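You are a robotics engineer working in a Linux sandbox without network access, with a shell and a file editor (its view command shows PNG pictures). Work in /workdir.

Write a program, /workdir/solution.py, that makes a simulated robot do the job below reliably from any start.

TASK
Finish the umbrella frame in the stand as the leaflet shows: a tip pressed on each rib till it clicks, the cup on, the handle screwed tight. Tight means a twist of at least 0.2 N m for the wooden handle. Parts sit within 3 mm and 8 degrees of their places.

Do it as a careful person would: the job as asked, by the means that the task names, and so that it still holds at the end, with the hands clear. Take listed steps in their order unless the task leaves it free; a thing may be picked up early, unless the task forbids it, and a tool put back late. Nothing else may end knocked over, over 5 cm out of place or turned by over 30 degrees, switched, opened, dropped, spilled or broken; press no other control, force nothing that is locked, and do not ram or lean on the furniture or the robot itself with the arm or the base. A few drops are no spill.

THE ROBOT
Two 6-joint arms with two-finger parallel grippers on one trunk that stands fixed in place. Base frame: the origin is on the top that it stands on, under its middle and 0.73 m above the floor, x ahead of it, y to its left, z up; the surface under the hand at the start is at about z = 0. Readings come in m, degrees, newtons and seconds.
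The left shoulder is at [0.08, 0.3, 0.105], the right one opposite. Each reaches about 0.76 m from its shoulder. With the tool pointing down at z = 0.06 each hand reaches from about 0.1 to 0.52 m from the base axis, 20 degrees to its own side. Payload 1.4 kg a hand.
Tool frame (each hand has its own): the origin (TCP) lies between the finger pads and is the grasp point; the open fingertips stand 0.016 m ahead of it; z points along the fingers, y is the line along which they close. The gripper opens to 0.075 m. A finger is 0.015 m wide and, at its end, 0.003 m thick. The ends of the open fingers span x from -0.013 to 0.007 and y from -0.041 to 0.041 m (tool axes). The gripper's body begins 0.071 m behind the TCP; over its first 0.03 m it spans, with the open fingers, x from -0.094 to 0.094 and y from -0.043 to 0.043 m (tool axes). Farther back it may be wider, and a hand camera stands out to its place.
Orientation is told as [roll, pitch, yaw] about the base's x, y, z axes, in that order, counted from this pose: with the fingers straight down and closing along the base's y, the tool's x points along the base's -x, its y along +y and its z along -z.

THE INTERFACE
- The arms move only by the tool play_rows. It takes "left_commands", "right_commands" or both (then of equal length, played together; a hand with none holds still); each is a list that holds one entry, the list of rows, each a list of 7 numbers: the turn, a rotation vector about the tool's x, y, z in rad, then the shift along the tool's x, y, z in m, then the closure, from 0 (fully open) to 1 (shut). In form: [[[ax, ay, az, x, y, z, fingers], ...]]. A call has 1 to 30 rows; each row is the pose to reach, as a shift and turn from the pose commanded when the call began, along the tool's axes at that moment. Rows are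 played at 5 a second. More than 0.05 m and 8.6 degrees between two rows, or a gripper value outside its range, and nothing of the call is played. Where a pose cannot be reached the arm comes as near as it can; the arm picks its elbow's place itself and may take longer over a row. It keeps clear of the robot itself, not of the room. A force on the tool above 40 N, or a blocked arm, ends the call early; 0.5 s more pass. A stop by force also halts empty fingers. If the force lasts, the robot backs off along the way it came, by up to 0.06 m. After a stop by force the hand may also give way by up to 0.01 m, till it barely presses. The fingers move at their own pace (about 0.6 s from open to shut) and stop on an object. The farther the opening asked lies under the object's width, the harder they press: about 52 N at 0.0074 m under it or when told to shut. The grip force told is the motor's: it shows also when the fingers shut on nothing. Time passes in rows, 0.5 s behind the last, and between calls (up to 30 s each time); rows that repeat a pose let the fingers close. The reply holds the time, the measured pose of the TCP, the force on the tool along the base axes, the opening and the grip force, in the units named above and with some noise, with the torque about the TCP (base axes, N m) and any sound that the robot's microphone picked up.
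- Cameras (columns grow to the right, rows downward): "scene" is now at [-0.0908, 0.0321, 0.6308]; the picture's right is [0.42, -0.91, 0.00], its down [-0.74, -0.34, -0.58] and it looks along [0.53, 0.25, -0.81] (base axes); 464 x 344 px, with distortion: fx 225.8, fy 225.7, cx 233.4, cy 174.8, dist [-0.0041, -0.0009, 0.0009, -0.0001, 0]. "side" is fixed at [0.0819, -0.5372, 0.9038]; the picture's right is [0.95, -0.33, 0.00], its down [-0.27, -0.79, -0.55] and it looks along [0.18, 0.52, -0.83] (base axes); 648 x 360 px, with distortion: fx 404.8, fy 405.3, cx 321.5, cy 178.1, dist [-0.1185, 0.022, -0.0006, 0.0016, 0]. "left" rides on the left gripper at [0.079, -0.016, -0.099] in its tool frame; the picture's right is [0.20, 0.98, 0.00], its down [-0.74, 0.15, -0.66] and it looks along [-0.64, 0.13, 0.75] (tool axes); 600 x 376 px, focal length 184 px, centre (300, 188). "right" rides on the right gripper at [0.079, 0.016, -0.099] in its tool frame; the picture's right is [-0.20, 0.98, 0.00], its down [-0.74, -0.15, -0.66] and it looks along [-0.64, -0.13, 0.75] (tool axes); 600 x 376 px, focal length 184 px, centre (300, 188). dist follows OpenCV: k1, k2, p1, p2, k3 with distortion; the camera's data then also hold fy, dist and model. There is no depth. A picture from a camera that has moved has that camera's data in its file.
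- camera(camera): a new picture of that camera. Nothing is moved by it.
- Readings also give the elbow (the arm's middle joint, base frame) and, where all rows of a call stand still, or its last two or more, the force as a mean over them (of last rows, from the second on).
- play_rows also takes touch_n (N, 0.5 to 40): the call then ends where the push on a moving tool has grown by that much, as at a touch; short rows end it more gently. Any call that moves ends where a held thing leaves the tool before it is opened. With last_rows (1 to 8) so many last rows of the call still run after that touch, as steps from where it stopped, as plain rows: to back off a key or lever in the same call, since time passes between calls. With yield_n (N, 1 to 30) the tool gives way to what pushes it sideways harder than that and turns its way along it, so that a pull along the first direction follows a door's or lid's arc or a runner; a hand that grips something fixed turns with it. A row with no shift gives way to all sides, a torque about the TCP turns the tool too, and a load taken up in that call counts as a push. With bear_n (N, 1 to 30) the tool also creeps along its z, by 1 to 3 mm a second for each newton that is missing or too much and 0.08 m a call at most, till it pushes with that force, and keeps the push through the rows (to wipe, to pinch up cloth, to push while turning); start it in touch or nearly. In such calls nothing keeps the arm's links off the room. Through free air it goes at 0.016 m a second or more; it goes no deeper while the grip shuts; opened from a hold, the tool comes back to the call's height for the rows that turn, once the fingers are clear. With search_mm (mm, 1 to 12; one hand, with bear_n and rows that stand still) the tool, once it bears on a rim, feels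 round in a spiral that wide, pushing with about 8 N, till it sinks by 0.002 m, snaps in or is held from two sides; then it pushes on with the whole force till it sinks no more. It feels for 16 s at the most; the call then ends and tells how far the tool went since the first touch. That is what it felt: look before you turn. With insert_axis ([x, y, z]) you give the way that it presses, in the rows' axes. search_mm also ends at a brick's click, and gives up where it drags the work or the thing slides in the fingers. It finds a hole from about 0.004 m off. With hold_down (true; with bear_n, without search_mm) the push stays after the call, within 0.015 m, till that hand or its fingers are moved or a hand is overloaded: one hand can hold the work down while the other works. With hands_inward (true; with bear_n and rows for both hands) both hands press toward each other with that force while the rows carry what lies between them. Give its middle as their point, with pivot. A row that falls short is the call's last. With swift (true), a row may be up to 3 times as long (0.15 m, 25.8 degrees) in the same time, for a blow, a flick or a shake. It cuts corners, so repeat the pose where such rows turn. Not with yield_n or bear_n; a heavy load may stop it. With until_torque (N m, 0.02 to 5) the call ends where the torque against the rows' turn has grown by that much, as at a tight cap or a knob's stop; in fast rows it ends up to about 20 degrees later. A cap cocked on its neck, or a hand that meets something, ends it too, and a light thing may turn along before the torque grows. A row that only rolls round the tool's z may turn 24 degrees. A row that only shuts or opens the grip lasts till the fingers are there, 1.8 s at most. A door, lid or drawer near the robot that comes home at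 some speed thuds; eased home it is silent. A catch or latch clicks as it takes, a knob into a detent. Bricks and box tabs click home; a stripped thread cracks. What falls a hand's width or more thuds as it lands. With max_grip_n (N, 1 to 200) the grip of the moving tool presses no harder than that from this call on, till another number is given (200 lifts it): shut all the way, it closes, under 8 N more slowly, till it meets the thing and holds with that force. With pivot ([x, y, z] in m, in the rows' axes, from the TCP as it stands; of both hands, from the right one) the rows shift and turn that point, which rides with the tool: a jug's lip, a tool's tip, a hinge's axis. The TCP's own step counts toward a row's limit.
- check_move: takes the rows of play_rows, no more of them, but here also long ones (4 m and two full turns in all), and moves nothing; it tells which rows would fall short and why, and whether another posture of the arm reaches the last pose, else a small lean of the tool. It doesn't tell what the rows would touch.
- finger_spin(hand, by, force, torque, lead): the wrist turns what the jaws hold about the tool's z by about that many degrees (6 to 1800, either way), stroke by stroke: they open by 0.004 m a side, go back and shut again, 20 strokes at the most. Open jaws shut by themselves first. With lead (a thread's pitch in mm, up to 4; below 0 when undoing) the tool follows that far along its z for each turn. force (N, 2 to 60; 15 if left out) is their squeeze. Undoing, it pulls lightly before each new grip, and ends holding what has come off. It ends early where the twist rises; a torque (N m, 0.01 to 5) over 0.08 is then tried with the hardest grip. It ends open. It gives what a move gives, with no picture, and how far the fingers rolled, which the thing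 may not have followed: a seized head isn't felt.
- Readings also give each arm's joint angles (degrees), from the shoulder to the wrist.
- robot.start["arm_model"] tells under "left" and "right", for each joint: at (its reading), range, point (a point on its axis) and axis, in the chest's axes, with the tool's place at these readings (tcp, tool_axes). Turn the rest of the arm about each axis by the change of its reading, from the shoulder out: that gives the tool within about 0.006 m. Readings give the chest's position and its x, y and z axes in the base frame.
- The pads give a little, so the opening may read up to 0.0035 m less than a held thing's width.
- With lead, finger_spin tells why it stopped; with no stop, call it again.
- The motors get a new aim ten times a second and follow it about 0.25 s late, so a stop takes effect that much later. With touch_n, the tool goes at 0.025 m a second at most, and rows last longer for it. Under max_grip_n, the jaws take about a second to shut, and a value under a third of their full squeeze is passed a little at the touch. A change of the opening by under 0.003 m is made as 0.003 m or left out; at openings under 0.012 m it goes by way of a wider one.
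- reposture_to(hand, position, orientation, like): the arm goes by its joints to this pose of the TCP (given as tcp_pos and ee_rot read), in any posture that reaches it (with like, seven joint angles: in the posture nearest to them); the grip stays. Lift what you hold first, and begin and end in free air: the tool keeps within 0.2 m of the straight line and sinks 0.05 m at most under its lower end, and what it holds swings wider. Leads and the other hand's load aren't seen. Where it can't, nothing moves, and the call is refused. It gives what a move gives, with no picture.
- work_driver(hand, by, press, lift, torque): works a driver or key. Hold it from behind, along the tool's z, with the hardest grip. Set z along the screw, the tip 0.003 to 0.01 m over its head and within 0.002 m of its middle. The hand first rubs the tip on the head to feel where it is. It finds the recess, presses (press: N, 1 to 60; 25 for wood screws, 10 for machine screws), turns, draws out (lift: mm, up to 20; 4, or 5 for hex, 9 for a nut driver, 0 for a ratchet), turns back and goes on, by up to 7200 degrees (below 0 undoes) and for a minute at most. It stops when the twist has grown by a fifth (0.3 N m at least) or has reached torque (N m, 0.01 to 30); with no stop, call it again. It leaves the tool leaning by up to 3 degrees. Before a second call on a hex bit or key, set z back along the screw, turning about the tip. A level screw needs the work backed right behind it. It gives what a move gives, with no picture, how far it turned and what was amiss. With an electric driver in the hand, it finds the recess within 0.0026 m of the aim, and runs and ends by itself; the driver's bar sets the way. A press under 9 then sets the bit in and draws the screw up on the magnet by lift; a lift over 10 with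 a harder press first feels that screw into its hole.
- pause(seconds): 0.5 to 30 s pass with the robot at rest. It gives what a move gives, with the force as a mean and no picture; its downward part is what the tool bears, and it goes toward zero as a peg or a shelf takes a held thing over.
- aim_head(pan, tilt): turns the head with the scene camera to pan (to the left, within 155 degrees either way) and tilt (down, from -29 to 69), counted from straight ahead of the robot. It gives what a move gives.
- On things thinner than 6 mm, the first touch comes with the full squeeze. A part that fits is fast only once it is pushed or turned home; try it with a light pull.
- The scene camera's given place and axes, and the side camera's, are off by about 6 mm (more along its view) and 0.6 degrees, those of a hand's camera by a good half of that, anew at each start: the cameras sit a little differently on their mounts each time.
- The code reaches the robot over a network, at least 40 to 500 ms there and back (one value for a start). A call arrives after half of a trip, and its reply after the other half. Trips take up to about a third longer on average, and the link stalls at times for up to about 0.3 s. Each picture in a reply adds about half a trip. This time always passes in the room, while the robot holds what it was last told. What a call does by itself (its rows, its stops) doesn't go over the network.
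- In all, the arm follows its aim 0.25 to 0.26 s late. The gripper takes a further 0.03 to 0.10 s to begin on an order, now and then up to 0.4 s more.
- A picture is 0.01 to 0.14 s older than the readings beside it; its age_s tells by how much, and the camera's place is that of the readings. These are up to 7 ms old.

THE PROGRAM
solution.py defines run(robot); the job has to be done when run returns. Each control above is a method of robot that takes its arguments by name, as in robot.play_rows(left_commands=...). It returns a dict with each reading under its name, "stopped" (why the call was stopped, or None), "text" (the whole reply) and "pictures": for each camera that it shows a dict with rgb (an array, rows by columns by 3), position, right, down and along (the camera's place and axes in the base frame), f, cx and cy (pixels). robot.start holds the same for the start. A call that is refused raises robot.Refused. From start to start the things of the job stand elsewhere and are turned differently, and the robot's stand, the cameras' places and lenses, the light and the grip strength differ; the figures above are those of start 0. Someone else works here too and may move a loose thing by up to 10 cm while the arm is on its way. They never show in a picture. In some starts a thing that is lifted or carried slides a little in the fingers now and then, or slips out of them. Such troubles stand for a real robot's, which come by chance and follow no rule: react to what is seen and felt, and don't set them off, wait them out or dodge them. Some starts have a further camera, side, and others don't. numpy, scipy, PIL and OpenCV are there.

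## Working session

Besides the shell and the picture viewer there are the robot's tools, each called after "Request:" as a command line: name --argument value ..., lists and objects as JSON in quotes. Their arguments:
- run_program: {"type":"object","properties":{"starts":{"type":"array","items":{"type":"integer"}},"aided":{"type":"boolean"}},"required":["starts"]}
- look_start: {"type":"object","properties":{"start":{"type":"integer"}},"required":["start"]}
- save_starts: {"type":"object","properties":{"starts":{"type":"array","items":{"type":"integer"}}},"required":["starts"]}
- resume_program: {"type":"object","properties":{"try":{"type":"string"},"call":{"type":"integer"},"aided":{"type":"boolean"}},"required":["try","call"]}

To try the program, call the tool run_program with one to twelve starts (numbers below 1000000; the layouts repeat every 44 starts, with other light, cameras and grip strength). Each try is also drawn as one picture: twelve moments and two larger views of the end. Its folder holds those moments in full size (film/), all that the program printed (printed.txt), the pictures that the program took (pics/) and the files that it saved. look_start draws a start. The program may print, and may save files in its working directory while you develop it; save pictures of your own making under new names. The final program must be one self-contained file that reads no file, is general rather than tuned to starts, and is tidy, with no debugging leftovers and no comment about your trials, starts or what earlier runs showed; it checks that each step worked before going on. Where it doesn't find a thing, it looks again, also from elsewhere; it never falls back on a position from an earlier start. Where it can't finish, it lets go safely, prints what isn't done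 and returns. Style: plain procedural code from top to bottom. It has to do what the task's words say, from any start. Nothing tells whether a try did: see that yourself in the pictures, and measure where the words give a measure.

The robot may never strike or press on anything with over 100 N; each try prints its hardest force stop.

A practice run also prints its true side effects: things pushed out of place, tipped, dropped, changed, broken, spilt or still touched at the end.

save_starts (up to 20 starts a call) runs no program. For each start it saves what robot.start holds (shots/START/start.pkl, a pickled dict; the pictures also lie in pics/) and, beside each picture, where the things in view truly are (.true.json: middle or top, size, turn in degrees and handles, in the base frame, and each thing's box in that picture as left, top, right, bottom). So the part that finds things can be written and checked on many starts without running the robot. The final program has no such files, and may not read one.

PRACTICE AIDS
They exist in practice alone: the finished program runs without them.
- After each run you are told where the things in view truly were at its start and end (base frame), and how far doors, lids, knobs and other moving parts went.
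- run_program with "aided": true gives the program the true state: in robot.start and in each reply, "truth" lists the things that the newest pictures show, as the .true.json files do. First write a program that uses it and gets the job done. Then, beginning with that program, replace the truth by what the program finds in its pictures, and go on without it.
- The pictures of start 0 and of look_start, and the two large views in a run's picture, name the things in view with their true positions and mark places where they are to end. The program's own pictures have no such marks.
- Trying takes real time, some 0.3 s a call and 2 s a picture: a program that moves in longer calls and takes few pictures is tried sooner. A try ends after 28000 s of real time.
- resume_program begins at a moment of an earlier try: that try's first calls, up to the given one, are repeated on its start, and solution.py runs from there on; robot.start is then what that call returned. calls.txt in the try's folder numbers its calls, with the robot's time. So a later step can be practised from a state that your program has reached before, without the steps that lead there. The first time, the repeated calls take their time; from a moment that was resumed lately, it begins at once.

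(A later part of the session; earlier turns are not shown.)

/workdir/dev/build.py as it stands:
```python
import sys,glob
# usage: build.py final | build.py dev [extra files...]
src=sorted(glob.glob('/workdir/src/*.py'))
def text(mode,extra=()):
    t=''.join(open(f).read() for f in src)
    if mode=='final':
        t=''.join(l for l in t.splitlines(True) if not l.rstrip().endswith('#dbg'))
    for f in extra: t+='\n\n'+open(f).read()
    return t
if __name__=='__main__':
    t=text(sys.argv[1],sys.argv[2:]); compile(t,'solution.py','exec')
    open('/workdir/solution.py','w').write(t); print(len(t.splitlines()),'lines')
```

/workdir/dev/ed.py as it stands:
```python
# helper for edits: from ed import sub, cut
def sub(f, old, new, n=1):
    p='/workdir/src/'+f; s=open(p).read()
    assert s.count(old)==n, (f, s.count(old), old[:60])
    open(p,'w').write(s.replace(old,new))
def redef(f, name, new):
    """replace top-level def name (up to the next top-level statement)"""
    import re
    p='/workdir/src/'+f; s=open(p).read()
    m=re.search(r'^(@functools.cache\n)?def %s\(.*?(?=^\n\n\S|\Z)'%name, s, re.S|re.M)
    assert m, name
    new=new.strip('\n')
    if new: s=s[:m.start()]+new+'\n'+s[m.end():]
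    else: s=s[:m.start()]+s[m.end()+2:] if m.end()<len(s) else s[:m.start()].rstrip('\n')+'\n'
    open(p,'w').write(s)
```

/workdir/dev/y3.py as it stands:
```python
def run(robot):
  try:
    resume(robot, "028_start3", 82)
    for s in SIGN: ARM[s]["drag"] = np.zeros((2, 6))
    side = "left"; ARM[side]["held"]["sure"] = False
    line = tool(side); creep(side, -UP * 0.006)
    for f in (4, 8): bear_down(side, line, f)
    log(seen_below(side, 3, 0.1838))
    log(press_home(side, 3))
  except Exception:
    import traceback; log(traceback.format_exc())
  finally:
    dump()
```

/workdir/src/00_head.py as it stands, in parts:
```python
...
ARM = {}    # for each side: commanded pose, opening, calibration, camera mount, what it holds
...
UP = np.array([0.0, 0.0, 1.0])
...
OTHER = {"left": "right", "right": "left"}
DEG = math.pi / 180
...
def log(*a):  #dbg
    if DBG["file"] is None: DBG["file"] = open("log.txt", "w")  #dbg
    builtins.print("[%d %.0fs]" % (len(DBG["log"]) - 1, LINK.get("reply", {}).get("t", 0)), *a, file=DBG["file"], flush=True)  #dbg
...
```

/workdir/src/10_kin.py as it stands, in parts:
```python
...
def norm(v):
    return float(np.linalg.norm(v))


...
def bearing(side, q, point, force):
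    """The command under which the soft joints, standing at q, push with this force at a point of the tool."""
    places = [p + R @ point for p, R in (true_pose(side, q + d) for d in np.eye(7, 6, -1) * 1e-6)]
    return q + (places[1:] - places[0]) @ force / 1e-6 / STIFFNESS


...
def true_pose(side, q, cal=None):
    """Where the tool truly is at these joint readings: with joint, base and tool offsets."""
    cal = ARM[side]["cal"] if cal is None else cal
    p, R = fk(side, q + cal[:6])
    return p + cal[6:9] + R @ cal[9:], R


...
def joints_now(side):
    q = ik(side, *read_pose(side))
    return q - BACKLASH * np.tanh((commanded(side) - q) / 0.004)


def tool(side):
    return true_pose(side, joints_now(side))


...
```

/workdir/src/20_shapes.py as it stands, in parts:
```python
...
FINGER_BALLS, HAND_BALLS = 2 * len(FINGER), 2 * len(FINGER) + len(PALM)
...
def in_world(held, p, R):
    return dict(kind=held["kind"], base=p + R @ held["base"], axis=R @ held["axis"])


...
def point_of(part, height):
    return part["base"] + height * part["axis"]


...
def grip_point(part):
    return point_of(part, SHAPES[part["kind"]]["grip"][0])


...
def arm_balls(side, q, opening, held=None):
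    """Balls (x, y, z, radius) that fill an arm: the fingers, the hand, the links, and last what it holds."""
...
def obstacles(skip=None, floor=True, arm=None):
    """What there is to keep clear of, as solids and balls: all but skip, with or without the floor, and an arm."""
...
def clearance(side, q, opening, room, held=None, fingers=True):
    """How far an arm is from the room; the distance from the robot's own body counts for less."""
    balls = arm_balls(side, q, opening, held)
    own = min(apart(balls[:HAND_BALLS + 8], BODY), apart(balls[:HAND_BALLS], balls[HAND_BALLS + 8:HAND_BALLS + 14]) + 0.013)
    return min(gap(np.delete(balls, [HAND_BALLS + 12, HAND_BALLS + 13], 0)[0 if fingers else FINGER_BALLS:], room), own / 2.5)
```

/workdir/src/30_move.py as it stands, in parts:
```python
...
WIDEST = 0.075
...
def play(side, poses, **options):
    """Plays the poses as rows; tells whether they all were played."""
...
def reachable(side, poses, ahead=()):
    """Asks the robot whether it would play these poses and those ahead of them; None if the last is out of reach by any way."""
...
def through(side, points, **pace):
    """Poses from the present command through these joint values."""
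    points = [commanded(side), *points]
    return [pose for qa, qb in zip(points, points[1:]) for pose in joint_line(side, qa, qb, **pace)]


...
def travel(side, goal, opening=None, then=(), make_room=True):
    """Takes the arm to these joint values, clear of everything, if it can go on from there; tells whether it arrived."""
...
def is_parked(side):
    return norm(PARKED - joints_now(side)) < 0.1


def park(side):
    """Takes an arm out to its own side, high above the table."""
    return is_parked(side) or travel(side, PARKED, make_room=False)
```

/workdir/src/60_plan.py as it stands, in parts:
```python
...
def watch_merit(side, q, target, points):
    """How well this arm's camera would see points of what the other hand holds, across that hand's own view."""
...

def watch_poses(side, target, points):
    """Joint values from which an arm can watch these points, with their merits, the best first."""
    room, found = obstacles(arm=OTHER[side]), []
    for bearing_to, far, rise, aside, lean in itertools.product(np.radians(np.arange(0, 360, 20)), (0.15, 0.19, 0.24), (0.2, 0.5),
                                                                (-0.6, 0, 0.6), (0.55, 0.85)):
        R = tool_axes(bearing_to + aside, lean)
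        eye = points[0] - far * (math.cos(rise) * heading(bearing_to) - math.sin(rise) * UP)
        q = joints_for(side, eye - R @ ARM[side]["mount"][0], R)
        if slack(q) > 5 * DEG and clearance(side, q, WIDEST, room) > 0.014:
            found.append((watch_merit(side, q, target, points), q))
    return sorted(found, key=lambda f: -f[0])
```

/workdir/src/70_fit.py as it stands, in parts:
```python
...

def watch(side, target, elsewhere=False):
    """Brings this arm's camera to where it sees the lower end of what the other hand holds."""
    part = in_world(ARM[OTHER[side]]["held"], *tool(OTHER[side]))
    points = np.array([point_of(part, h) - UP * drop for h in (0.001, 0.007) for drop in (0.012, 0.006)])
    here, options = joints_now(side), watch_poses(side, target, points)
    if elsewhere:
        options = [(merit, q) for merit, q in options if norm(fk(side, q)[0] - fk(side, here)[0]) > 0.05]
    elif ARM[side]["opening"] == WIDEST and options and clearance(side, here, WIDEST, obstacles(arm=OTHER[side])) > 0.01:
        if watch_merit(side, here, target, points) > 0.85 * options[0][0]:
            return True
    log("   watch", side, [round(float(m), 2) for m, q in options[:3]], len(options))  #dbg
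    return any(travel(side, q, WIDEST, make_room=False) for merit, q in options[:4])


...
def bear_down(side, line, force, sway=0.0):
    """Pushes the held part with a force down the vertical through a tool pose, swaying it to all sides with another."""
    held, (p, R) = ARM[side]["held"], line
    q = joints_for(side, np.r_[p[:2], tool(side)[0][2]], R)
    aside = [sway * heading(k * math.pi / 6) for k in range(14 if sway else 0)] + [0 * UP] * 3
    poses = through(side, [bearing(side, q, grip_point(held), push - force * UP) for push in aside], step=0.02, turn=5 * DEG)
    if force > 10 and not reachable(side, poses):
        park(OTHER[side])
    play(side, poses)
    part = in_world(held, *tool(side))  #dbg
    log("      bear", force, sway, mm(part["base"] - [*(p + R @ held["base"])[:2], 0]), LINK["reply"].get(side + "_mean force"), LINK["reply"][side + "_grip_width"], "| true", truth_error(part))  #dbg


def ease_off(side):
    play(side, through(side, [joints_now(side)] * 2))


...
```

```bash
cd /workdir/dev && python3 - <<'E'
from ed import *
sub('60_plan.py','''def watch_poses(side, target, points):
    """Joint values from which an arm can watch these points, with their merits, the best first."""
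    room, found = obstacles(arm=OTHER[side]), []
''','''def watch_poses(side, target, points):
    """Joint values from which an arm can watch these points and leaves the other room to press, with their merits, the best first."""
    other, here = OTHER[side], joints_now(side)
    solids, balls = obstacles(arm=other)
    pressing = [arm_balls(other, bearing(other, joints_now(other), 0 * UP, -force * UP), 0.0)[:HAND_BALLS + 2] for force in (0, 7, 14)]
    room, found = (solids, np.vstack([balls, np.vstack(pressing) + [0, 0, -0.015, 0.008]])), []
    if ARM[side]["opening"] == WIDEST and clearance(side, here, WIDEST, room) > 0.01:
        found.append((1.2 * watch_merit(side, here, target, points), here))
''')
redef('70_fit.py','watch','''
def watch(side, target, elsewhere=False):
    """Brings this arm's camera to where it sees the lower end of what the other hand holds."""
    part = in_world(ARM[OTHER[side]]["held"], *tool(OTHER[side]))
    points = np.array([point_of(part, h) - UP * drop for h in (0.001, 0.007) for drop in (0.012, 0.006)])
    options = [(merit, q, norm(true_pose(side, q)[0] - tool(side)[0])) for merit, q in watch_poses(side, target, points)]
    options = [(merit, q, far) for merit, q, far in options if far > 0.05 or not elsewhere]
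    log("   watch", side, [round(float(o[0]), 2) for o in options[:3]], len(options))  #dbg
    return any(far < 0.001 or travel(side, q, WIDEST, make_room=False) for merit, q, far in options[:4])
''')
sub('70_fit.py','''    poses = through(side, [bearing(side, q, grip_point(held), push - force * UP) for push in aside], step=0.02, turn=5 * DEG)
    if force > 10 and not reachable(side, poses):
        park(OTHER[side])
    play(side, poses)
''','''    points = [bearing(side, q, grip_point(held), push - force * UP) for push in aside]
    if force > 10 and not is_parked(OTHER[side]) and not reachable(side, through(side, points)):
        ease_off(side)
        park(OTHER[side])
    play(side, through(side, points, step=0.02, turn=5 * DEG))
''')
E
cd .. && python3 dev/build.py dev dev/y3.py
```

```text
1997 lines
```

Request:
resume_program --try "028_start3" --call 82 --aided true

```text
start 3: the program ran to its end; ended at 149 s after 15 calls; force stops 0; side effects: tip2 is still touched; picture: runs/032_start3/film.png
truly, at the start (base frame, m): silver tip cup middle [0.272, -0.12, 0.008], turned -99.0 degrees; red rib tip middle [0.433, 0.142, 0.005], turned -36.0 degrees; red rib tip middle [0.233, 0.08, 0.005], turned -54.0 degrees; red rib tip middle [0.362, 0.1, 0.026], turned -90.0 degrees; red rib tip middle [0.362, 0.04, 0.026], turned -90.0 degrees; red rib tip middle [0.412, 0.1, 0.026], turned -90.0 degrees; red rib tip middle [0.412, 0.04, 0.026], turned -90.0 degrees; red rib tip middle [0.376, -0.211, 0.005], turned 130.0 degrees; red rib tip middle [0.556, -0.096, 0.005], turned 157.0 degrees; wooden handle middle [0.456, -0.288, 0.015], turned -50.0 degrees; handle board middle [0.372, -0.333, 0.012], turned -100.0 degrees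; frame stand middle [0.387, -0.13, 0.105], turned -90.0 degrees; tipping leaflet middle [0.616, -0.39, 0.133], turned -86.0 degrees; tip board middle [0.387, 0.07, 0.01], turned -90.0 degrees
truly, at the end (base frame, m): silver tip cup middle [0.272, -0.12, 0.008], turned -99.0 degrees; red rib tip middle [0.433, 0.142, 0.005], turned -24.0 degrees; red rib tip middle [0.233, 0.08, 0.005], turned -54.0 degrees; red rib tip middle [0.345, -0.087, 0.186], turned -138.0 degrees; red rib tip middle [0.362, 0.04, 0.026], turned -90.0 degrees; red rib tip middle [0.376, -0.211, 0.005], turned 130.0 degrees; red rib tip middle [0.556, -0.096, 0.005], turned 157.0 degrees; wooden handle middle [0.456, -0.288, 0.015], turned -50.0 degrees; frame stand middle [0.387, -0.13, 0.105], turned -90.0 degrees; tip board middle [0.387, 0.07, 0.01], turned -90.0 degrees; handle board middle [0.372, -0.333, 0.012], turned -100.0 degrees; tipping leaflet middle [0.616, -0.39, 0.133], turned -86.0 degrees
```

```bash
cd /workdir && cat runs/032_start3/log.txt | cut -c1-200
```

```text
[2 128s]       bear 4 0.0 [ -0.7  -0.8 182.6] [-0.76, 1.12, -0.08] 0.0098 | true [-2.2  0.9  0.1] 9
[3 129s]       bear 8 0.0 [ -1.7  -1.2 180.6] [-1.7, 2.4, 2.88] 0.0098 | true [-3.2  0.4  0.1] 9
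[4 129s] locate left 0.28 [ 2.2 -0.3  0.8] [-0.2 -0.   0.3]
[5 129s] locate right 0.33 [-0.1 -0.7  0.5] [-0.3  0.2 -0.1]
[5 129s]    held [ 0.2 -0.6 -2.8] [ 0.0213 -0.0027  0.9998] [0.29 0.29] in tool [0.9 1.2 0.7] 33 | true [-0.9  0.8  1.7] 9
[5 129s] True
[7 132s]       bear 14 0 [ -1.4   1.1 179.4] [0.72, -0.88, 13.77] 0.0098 | true [-2.4  1.7 -0.1] 8
[8 132s]    CHECK 3 left hand would fall short: row 1, 2, 3 (row 1: the arm would meet the other arm; short by 0.021 m and 4.0 degrees; no clear posture reaches the last pose from here; it does with t
[12 139s]       bear 18 0 [ -2.8   2.3 177.1] [0.51, -0.6, 17.3] 0.0098 | true [-3.8  1.9 -1.5] 8
[13 143s]       bear 18 4 [ -1.7   2.9 176.9] [-0.09, 0.29, 17.9] 0.0098 | true [-2.7  2.5 -1.6] 7
[14 148s]    HEARD snap
[14 148s]       bear 23 5 [ -5.4   5.9 168.2] [0.03, -0.04, 21.04] 0.0098 | true [-5.1  4.1 -3.3] 2
[15 149s] True
[15 149s] real time 29 cpu 1
```

```bash
cd /workdir && wc -l src/* && python3 dev/build.py dev && wc -l solution.py && cat src/00_head* src/10_kin* src/20_shapes*
```

```text
    61 src/00_head.py
   171 src/10_kin.py
   190 src/20_shapes.py
   218 src/30_move.py
   266 src/40_see.py
    47 src/45_look.py
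    69 src/50_begin.py
   218 src/55_find.py
   124 src/58_survey.py
   186 src/60_plan.py
    97 src/65_pick.py
   183 src/70_fit.py
    79 src/80_screw.py
    73 src/90_run.py
  1982 total
1982 lines
1982 solution.py
"""Finishes the umbrella frame: eight tips pressed on the ribs, the cup on the stud, the handle screwed tight.

The stand serves as the measuring frame: each arm is calibrated on pictures of it, and while one hand
brings a part the other hand's camera watches from the side. Lengths are in metres, angles in radians.
"""
import functools
import itertools
import math
import pickle, builtins, time  #dbg

import cv2
import numpy as np
from scipy.optimize import least_squares
from scipy.sparse.csgraph import dijkstra
from scipy.spatial.distance import cdist
from scipy.spatial.transform import Rotation

LINK = {}   # the robot and its last readings
ARM = {}    # for each side: commanded pose, opening, calibration, camera mount, what it holds
WORLD = {}  # the stand, wall, leaflet, boards and loose parts, as last seen

UP = np.array([0.0, 0.0, 1.0])
SIGN = {"left": 1.0, "right": -1.0}
OTHER = {"left": "right", "right": "left"}
DEG = math.pi / 180
RANDOM = np.random.default_rng(0)
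np.set_printoptions(precision=4, suppress=True, linewidth=200)  #dbg
DBG = {"log": [], "file": None, "t0": time.time()}  #dbg
def log(*a):  #dbg
    if DBG["file"] is None: DBG["file"] = open("log.txt", "w")  #dbg
    builtins.print("[%d %.0fs]" % (len(DBG["log"]) - 1, LINK.get("reply", {}).get("t", 0)), *a, file=DBG["file"], flush=True)  #dbg
def mm(v):  #dbg
    return np.round(np.array(v) * 1000, 1)  #dbg
def note(tag, r):  #dbg
    import copy  #dbg
    d = {k: v for k, v in r.items() if k != "pictures"}  #dbg
    d["tag"] = tag  #dbg
    d["state"] = pickle.dumps((ARM, {k: v for k, v in WORLD.items() if k != "views"}))  #dbg
    d["pictures"] = {c: dict(p) for c, p in r.get("pictures", {}).items()}  #dbg
    if "truth" in r: DBG["truth"] = r["truth"]  #dbg
    for t in r.get("truth", []):  #dbg
        if t["name"] == "frame stand": DBG["stand0"] = np.array(t["centre"]) * [1, 1, 0]  #dbg
    DBG["log"].append(d)  #dbg
def dump():  #dbg
    log("real time", round(time.time() - DBG["t0"]), "cpu", round(time.process_time()))  #dbg
    pickle.dump(DBG["log"], open("log.pkl", "wb"))  #dbg
    pickle.dump((ARM, {k: v for k, v in WORLD.items() if k != "views"}), open("state.pkl", "wb"))  #dbg
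def resume(robot, run, i):  #dbg
    e = pickle.load(open(f"/workdir/runs/{run}/log.pkl", "rb"))[i]  #dbg
    a, w = pickle.loads(e["state"]); ARM.update(a); WORLD.update(w)  #dbg
    LINK.update(robot=robot, reply=robot.start, heard=""); note("start", robot.start)  #dbg
def truth(name, near):  #dbg
    ts = [t for t in DBG.get("truth", []) if name in t["name"] and "board" not in t["name"] and "leaflet" not in t["name"] and (name == "cup" or "cup" not in t["name"])]  #dbg
    if not ts: return None  #dbg
    t = min(ts, key=lambda t: np.linalg.norm(np.array(t["centre"]) - near))  #dbg
    return t["centre"], t["yaw"], t["tilt"]  #dbg
def truth_error(part):  #dbg
    t = truth(part["kind"], middle_of(part))  #dbg
    return "%s %s" % (mm(middle_of(part) - WORLD["stand"] - (t[0] - DBG["stand0"])), t[2]) if t and "stand0" in DBG else None  #dbg
def show(p):  #dbg
    return "%s %s yaw %d tilt %d score %.2f fit %.2f err %s" % (p["kind"], mm(middle_of(p)).round(), yaw_of(p["axis"]) / DEG, angle_between(p["axis"], UP) / DEG, p.get("score", 0), p.get("fit", 0), truth_error(p))  #dbg


# ---------------------------------------------------------------- rotations and kinematics

DOWN_POSE = np.diag([-1.0, 1.0, -1.0])
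BASE_X, BASE_Y, SHOULDER_OUT, SHOULDER_Z = 0.06, 0.3, 0.02, 0.105
UPPER, FORE, FORE_BEND, WRIST = 0.264, 0.2522, 13.76 * DEG, 0.0739
TCP_FROM_WRIST = np.array([0.044, 0.0, 0.1663])
LIMITS = np.radians([[-148, 173], [-88, 118], [2, 175], [-88, 88], [2, 178], [-118, 118]])
STIFFNESS = np.array([80.0, 80, 80, 10, 10, 10])
BACKLASH = np.radians([0.2, 0.06, 0.06, 0.06, 0.05, 0.05])
CAL_SIGMA = np.r_[np.radians([1, 1, 1.5, 2.5, 2.5, 3]), 0.02, 0.02, 0.005, [0.001] * 3]


def rot(v):
    return cv2.Rodrigues(np.asarray(v, float))[0]


def rotvec(R):
    return Rotation.from_matrix(R).as_rotvec()


def rx(a):
    c, s = math.cos(a), math.sin(a)
    return np.array([[1, 0, 0], [0, c, -s], [0, s, c]])


def ry(a):
    c, s = math.cos(a), math.sin(a)
    return np.array([[c, 0, s], [0, 1, 0], [-s, 0, c]])


def rz(a):
    c, s = math.cos(a), math.sin(a)
    return np.array([[c, -s, 0], [s, c, 0], [0, 0, 1]])


def norm(v):
    return float(np.linalg.norm(v))


def unit(v):
    return np.asarray(v, float) / (norm(v) + 1e-12)


def heading(yaw):
    return np.array([math.cos(yaw), math.sin(yaw), 0.0])


def yaw_of(v):
    return math.atan2(v[1], v[0])


def angle_between(a, b):
    return math.atan2(norm(np.cross(a, b)), float(a @ b))


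def turn_onto(a, b):
    """The least rotation that takes direction a to direction b."""
    return rot(unit(np.cross(a, b)) * angle_between(a, b))


def tool_axes(yaw, lean):
    """Tool axes with level jaws and the fingers leaning from straight down toward the heading yaw."""
    return rz(yaw) @ ry(-lean) @ DOWN_POSE


def arm_base(side):
    return np.array([BASE_X, SIGN[side] * BASE_Y, 0.0])


def chain(side, q):
    """Shoulder, elbow, wrist, the crossing of the last two axes, the fifth axis, the TCP and the tool's axes."""
    s = SIGN[side]
    R = rz(-s * q[0])
    shoulder = arm_base(side) + UP * SHOULDER_Z + R[:, 0] * SHOULDER_OUT
    elbow = shoulder + (R @ ry(q[1]))[:, 2] * UPPER
    wrist = elbow + (R @ ry(q[1] + q[2] - FORE_BEND))[:, 2] * FORE
    R = R @ ry(q[1] + q[2] + q[3])
    cross = wrist + R[:, 2] * WRIST
    axes = R @ rx(-s * (q[4] - math.pi / 2)) @ rz(-s * q[5])
    return shoulder, elbow, wrist, cross, R[:, 0], cross + axes @ TCP_FROM_WRIST, axes


def fk(side, q):
    return chain(side, q)[5:]


def ik(side, p, R):
    s = SIGN[side]
    w = p - R @ TCP_FROM_WRIST - arm_base(side) - UP * SHOULDER_Z
    M = rz(-yaw_of(w)) @ R
    pitch = math.atan2(M[0, 2], M[2, 2]) % (2 * math.pi)
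    u = math.hypot(w[0], w[1]) - SHOULDER_OUT - WRIST * math.sin(pitch)
    v = w[2] - WRIST * math.cos(pitch)
    c = (u * u + v * v - UPPER ** 2 - FORE ** 2) / (2 * UPPER * FORE)
    if abs(c) > 1:
        return None
    bend = math.acos(c)
    q2 = math.atan2(u, v) - math.atan2(FORE * math.sin(bend), UPPER + FORE * c)
    q3 = bend + FORE_BEND
    q5 = math.pi / 2 + s * math.asin(max(-1.0, min(1.0, M[1, 2])))
    return np.array([-s * yaw_of(w), q2, q3, pitch - q2 - q3, q5, -s * math.atan2(M[1, 0], M[1, 1])])


def slack(q):
    """How far the joints are from their ends, from a stretched elbow and from the wrist's dead point."""
    if q is None:
        return -1.0
    return float(min((q - LIMITS[:, 0]).min(), (LIMITS[:, 1] - q).min(), q[2] - 30 * DEG, 72 * DEG - abs(q[4] - math.pi / 2)))


def bearing(side, q, point, force):
    """The command under which the soft joints, standing at q, push with this force at a point of the tool."""
    places = [p + R @ point for p, R in (true_pose(side, q + d) for d in np.eye(7, 6, -1) * 1e-6)]
    return q + (places[1:] - places[0]) @ force / 1e-6 / STIFFNESS


def friction_lag(side, q, ways):
    """How far the command has to lead joints that turn these ways; that grows with the weight that they bear."""
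    shoulder, _, wrist, cross, _, tcp, _ = chain(side, q)
    arm_out, hand_out = norm((wrist - shoulder)[:2]), norm(((cross + tcp) / 2 - wrist)[:2])
    lag = np.radians([0.65, 0.25 + (4.1 - 1.1 * ways[1]) * arm_out, 1.05, 0.85 + 3.5 * hand_out, 0.88, 0.9])
    return ways * (lag + np.where(ways > 0, *ARM[side]["drag"]))


def true_pose(side, q, cal=None):
    """Where the tool truly is at these joint readings: with joint, base and tool offsets."""
    cal = ARM[side]["cal"] if cal is None else cal
    p, R = fk(side, q + cal[:6])
    return p + cal[6:9] + R @ cal[9:], R


def joints_for(side, p, R):
    cal = ARM[side]["cal"]
    q = ik(side, p - cal[6:9] - R @ cal[9:], R)
    return None if q is None else q - cal[:6]


def read_pose(side):
    reply = LINK["reply"]
    turn = Rotation.from_euler("xyz", reply[side + "_ee_rot"], degrees=True).as_matrix()
    return np.array(reply[side + "_tcp_pos"], float), turn @ DOWN_POSE


def commanded(side):
    return ik(side, *ARM[side]["command"])


def joints_now(side):
    q = ik(side, *read_pose(side))
    return q - BACKLASH * np.tanh((commanded(side) - q) / 0.004)


def tool(side):
    return true_pose(side, joints_now(side))


def start_error(side, cal):
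    return true_pose(side, ARM[side]["first"], cal)[0] - fk(side, ARM[side]["first"])[0]


def calibrate(side):
    """Fits the arm's offsets to the tool poses that its camera has measured; the readings are right at the start pose."""
    def misfit(cal):
        rows = []
        for q, p, R in ARM[side]["seen"][-14:]:
            pm, Rm = true_pose(side, q, cal)
            rows.append(np.r_[(pm - p) / 0.001, rotvec(Rm @ R.T) / 0.006])
        return np.r_[np.ravel(rows), cal / CAL_SIGMA, start_error(side, cal) / WORLD["doubt"]]
    ARM[side]["cal"] = least_squares(misfit, ARM[side]["cal"], loss="soft_l1", f_scale=1.5, x_scale=CAL_SIGMA, max_nfev=15).x


# ---------------------------------------------------------------- the things' shapes

# The stand, about the middle of its foot.
FOOT_R, FOOT_H = 0.072, 0.014
RING_OUT, RING_IN, RING_TOP, RING_BOTTOM = 0.0667, 0.0528, 0.1567, 0.1512
RIB_CIRCLE, RIB_R, RIB_TOP = 0.06, 0.0013, 0.185
POST_CIRCLE, POST_R = 0.063, 0.0028
SHAFT_R, STUD_TOP = 0.0037, 0.21

# The parts are turned bodies. Heights count along the axis from the end that goes onto the frame.
# profile: (height, radius) in mm; rims: height, radius and the way the end faces; fill: balls (height, radius) that fill it;
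# grip: height and width where the fingers take it; mouth: where its hole begins.
# On the frame, a part that is lower than caught has its rib or the stud in the hole, and at seat it is home.
SHAPES = {
    "tip": dict(profile=[(0, 4.3), (11.8, 4.3), (16.2, 3.3), (17.2, 4.06), (18.6, 5.07), (20.2, 5.61), (22.2, 5.61), (23.8, 5.07),
                         (25.2, 4.06), (26.3, 2.55), (26.9, 0.9)],
                rims=[], fill=[(0.003, 0.0046), (0.008, 0.0046), (0.013, 0.0046), (0.0212, 0.0058)],
                height=0.027, grip=(0.0212, 0.0114), mouth=0.0, caught=0.1838, seat=0.173),
    "cup": dict(profile=[(0, 19), (15, 19), (16, 18.5)],
                rims=[(0.016, 0.0187, 1), (0.016, 0.0039, 1)], fill=[(0.008, 0.02)],
                height=0.016, grip=(0.009, 0.038), mouth=0.015, caught=0.182, seat=0.1785),
    "handle": dict(profile=[(0, 13.2), (20, 13.2), (28, 13.7), (36, 14.8), (44, 15.7), (50, 15.9), (55.5, 15.3), (62, 10.9)],
                   rims=[(0.0, 0.0132, -1), (0.0, 0.0044, -1), (0.062, 0.0109, 1)],
                   fill=[(0.01, 0.0138), (0.018, 0.0138), (0.027, 0.014), (0.037, 0.0152), (0.047, 0.016)],
                   height=0.062, grip=(0.046, 0.0315), mouth=0.0, caught=0.203, seat=0.1945),
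}
BOARD_SIZES, BOARD_TOP = ((0.2, 0.12), (0.15, 0.08)), 0.012
LEAFLET_WIDTH, LEAFLET_DEPTH, LEAFLET_HEIGHT, LEAFLET_LEAN = 0.42, 0.2, 0.268, 26 * DEG


def finger_balls():
    """Balls (x, y beyond the pad, z, radius) that fill a finger, in tool axes."""
    balls = []
    for z, thick in ((0.0145, 0.003), (0.009, 0.0036), (0.002, 0.0046), (-0.006, 0.006), (-0.015, 0.008),
                     (-0.026, 0.013), (-0.04, 0.02), (-0.055, 0.024)):
        front, back = 0.0065 - thick / 2, -0.002 - (0.0145 - z) * 1.02 + 0.6 * (thick - 0.003) * (z > -0.05)
        balls += [(x, thick / 2, z, thick / 2) for x in np.linspace(front, back, 2 + int((front - back) / 0.013))]
    return np.array(balls)


FINGER = finger_balls()
PALM = np.array([(x, y, -0.074, 0.017) for x in (-0.081, -0.044, -0.007) for y in (-0.035, 0, 0.035)]
                + [(-0.044, 0, z, 0.036) for z in (-0.105, -0.135, -0.17)]
                + [(x, 0.016 * x / 0.08, -0.113 + 0.07 * x, 0.009) for x in (0.0, 0.016, 0.032, 0.048, 0.064)]
                + [(0.087, y, -0.106, 0.018) for y in (0.008, 0.024)])
FINGER_BALLS, HAND_BALLS = 2 * len(FINGER), 2 * len(FINGER) + len(PALM)
BODY = np.array([(-0.005 - 0.2 * z, 0, z, 0.05) for z in np.arange(0.08, 0.66, 0.035)] + [(0, 0, 0.01, 0.07)]
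                + [(BASE_X, s * BASE_Y, z, 0.04) for s in (-1, 1) for z in (0.01, 0.035, 0.06)])
PLATES = [dict(centre=arm_base(side), yaw=0.0, size=(0.072, 0.2)) for side in SIGN]
CAGE = np.array([(*(RIB_CIRCLE * heading(a) + UP * 0.154), 0.008) for a in np.arange(40) * math.pi / 20]
                + [(*(POST_CIRCLE * heading((k + 0.25) * math.pi / 2) + UP * z), 0.004) for k in range(4) for z in np.arange(0.02, 0.15, 0.011)])


def top_of(target):
    """The upper end of the stud, or of the rib with this number."""
    return WORLD["stand"] + (UP * STUD_TOP if target == "stud" else RIB_CIRCLE * heading(target * math.pi / 4) + UP * RIB_TOP)


def seated(kind, target):
    return dict(kind=kind, base=top_of(target) * [1, 1, 0] + UP * SHAPES[kind]["seat"], axis=UP)


def in_tool(part, p, R):
    return dict(kind=part["kind"], base=(part["base"] - p) @ R, axis=part["axis"] @ R)


def in_world(held, p, R):
    return dict(kind=held["kind"], base=p + R @ held["base"], axis=R @ held["axis"])


def part_balls(part):
    fill = np.array(SHAPES[part["kind"]]["fill"])
    return np.c_[part["base"] + fill[:, :1] * part["axis"], fill[:, 1]]


def point_of(part, height):
    return part["base"] + height * part["axis"]


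def middle_of(part):
    return point_of(part, SHAPES[part["kind"]]["height"] / 2)


def grip_point(part):
    return point_of(part, SHAPES[part["kind"]]["grip"][0])


def fingers_at(p, R, opening):
    finger = FINGER + [0, opening / 2, 0, 0]
    both = np.vstack([finger, finger * [1, -1, 1, 1]])
    return np.c_[p + both[:, :3] @ R.T, both[:, 3]]


def arm_balls(side, q, opening, held=None):
    """Balls (x, y, z, radius) that fill an arm: the fingers, the hand, the links, and last what it holds."""
    cal = ARM[side]["cal"]
    shoulder, elbow, wrist, cross, fifth, tcp, R = chain(side, q + cal[:6])
    tcp = tcp + cal[6:9] + R @ cal[9:]
    knuckle = elbow - 0.06 * (rz(-SIGN[side] * q[0]) @ ry(q[1] + q[2]))[:, 0]
    t = np.linspace(0, 1, 6)[:, None]
    links = np.vstack([cross - 0.062 * fifth, (wrist + cross) / 2, wrist + t * (knuckle - wrist), elbow + t * (shoulder - elbow)])
    balls = [fingers_at(tcp, R, opening), np.c_[tcp + PALM[:, :3] * [1, -SIGN[side], 1] @ R.T, PALM[:, 3]],
             np.c_[links + cal[6:9], np.full(len(links), 0.048)]]
    return np.vstack(balls + ([part_balls(in_world(held, tcp, R))] if held else []))


def solid(normals, points):
    """A convex solid as 14 planes (outward normal, offset)."""
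    planes = [np.r_[n, n @ p] for n, p in zip(normals, points)]
    return np.array(planes + planes[:1] * (14 - len(planes)))


def block(centre, yaw, length, width, top):
    a, b = heading(yaw), heading(yaw + math.pi / 2)
    return solid([a, -a, b, -b, UP], [centre + a * length / 2, centre - a * length / 2, centre + b * width / 2, centre - b * width / 2, UP * top])


def cone(centre, radius, flare, top):
    sides = [heading(k * 2 * math.pi / 13) for k in range(13)]
    return solid([unit(n - flare * UP) for n in sides] + [UP], [centre + radius * n for n in sides] + [UP * top])


def leaflet_solid():
    corner, yaw = WORLD["leaflet"]
    back, along = heading(yaw), heading(yaw - math.pi / 2)
    face = -back * math.cos(LEAFLET_LEAN) + UP * math.sin(LEAFLET_LEAN)
    return solid([face, back, -along, along, UP],
                 [corner, corner + back * LEAFLET_DEPTH, corner, corner + along * LEAFLET_WIDTH, UP * LEAFLET_HEIGHT])


def support_under(points, margin=0.0):
    """The height of the table, a board, an arm's plate or the stand's foot under points or within a margin of them."""
    height = FOOT_H * (np.linalg.norm((points - WORLD["stand"])[..., :2], axis=-1) < FOOT_R + margin)
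    for board in WORLD["boards"] + PLATES:
        local = (points - board["centre"]) @ rz(board["yaw"])
        height = np.maximum(height, BOARD_TOP * ((np.abs(local[..., :2]) - np.array(board["size"]) / 2).max(-1) < margin))
    return height


def frame_balls(skip=None):
    """The ribs, the stud and what is already on them; skip names a rib's number or "stud"."""
    balls = [np.array([(*(top_of(k) - UP * d), 0.002) for d in (0.002, 0.008, 0.014, 0.02)]) for k in range(8) if k != skip]
    balls += [part_balls(seated("tip", k)) for k in WORLD["tipped"]]
    if skip != "stud":
        balls.append([(*(WORLD["stand"] + UP * z), r) for z, r in ((0.166, 0.008), (0.183, 0.009), (0.196, 0.005), (0.206, 0.005))])
        balls += [part_balls(seated(kind, "stud")) for kind in WORLD["on stud"]]
    return np.vstack(balls)


def board_pegs(board):
    if board["size"] == BOARD_SIZES[0]:
        spots = [(x, y, 0.018, 0.002) for x in (-0.075, -0.025, 0.025, 0.075) for y in (-0.03, 0.03)]
    else:
        spots = [(0.04, 0.0, 0.019, 0.006)]
    return np.array([(*(board["centre"] + rz(board["yaw"]) @ s[:3]), s[3]) for s in spots])


def obstacles(skip=None, floor=True, arm=None):
    """What there is to keep clear of, as solids and balls: all but skip, with or without the floor, and an arm."""
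    stand = WORLD["stand"]
    solids = [cone(stand, 0.014, 0.35, RING_TOP), leaflet_solid(), solid([heading(math.pi)], [heading(0) * WORLD["wall"]])]
    balls = [CAGE + np.r_[stand, 0], frame_balls(skip), *map(board_pegs, WORLD["boards"])]
    balls += [part_balls(part) for part in WORLD["parts"] if part is not skip]
    if floor:
        solids += [solid([UP], [0 * UP]), cone(stand, FOOT_R, 0.0, FOOT_H)]
        solids += [block(b["centre"], b["yaw"], *b["size"], BOARD_TOP) for b in WORLD["boards"] + PLATES]
    if arm:
        whole = arm_balls(arm, joints_now(arm), ARM[arm]["opening"], ARM[arm]["held"])
        balls.append(np.vstack([whole[:FINGER_BALLS:4], whole[FINGER_BALLS:]]) + [0, 0, 0, 0.012])
    return np.array(solids), np.vstack(balls)


def apart(balls, others):
    return float((cdist(balls[:, :3], others[:, :3]) - others[:, 3] - balls[:, 3:]).min())


def gap(balls, room):
    """How far these balls are from the nearest obstacle."""
    solids, others = room
    to_planes = (balls[:, :3] @ solids[..., :3].reshape(-1, 3).T - solids[..., 3].ravel()).reshape(len(balls), len(solids), -1)
    return min(float((to_planes.max(2) - balls[:, 3:]).min()), apart(balls, others))


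def clearance(side, q, opening, room, held=None, fingers=True):
    """How far an arm is from the room; the distance from the robot's own body counts for less."""
    balls = arm_balls(side, q, opening, held)
    own = min(apart(balls[:HAND_BALLS + 8], BODY), apart(balls[:HAND_BALLS], balls[HAND_BALLS + 8:HAND_BALLS + 14]) + 0.013)
    return min(gap(np.delete(balls, [HAND_BALLS + 12, HAND_BALLS + 13], 0)[0 if fingers else FINGER_BALLS:], room), own / 2.5)
```

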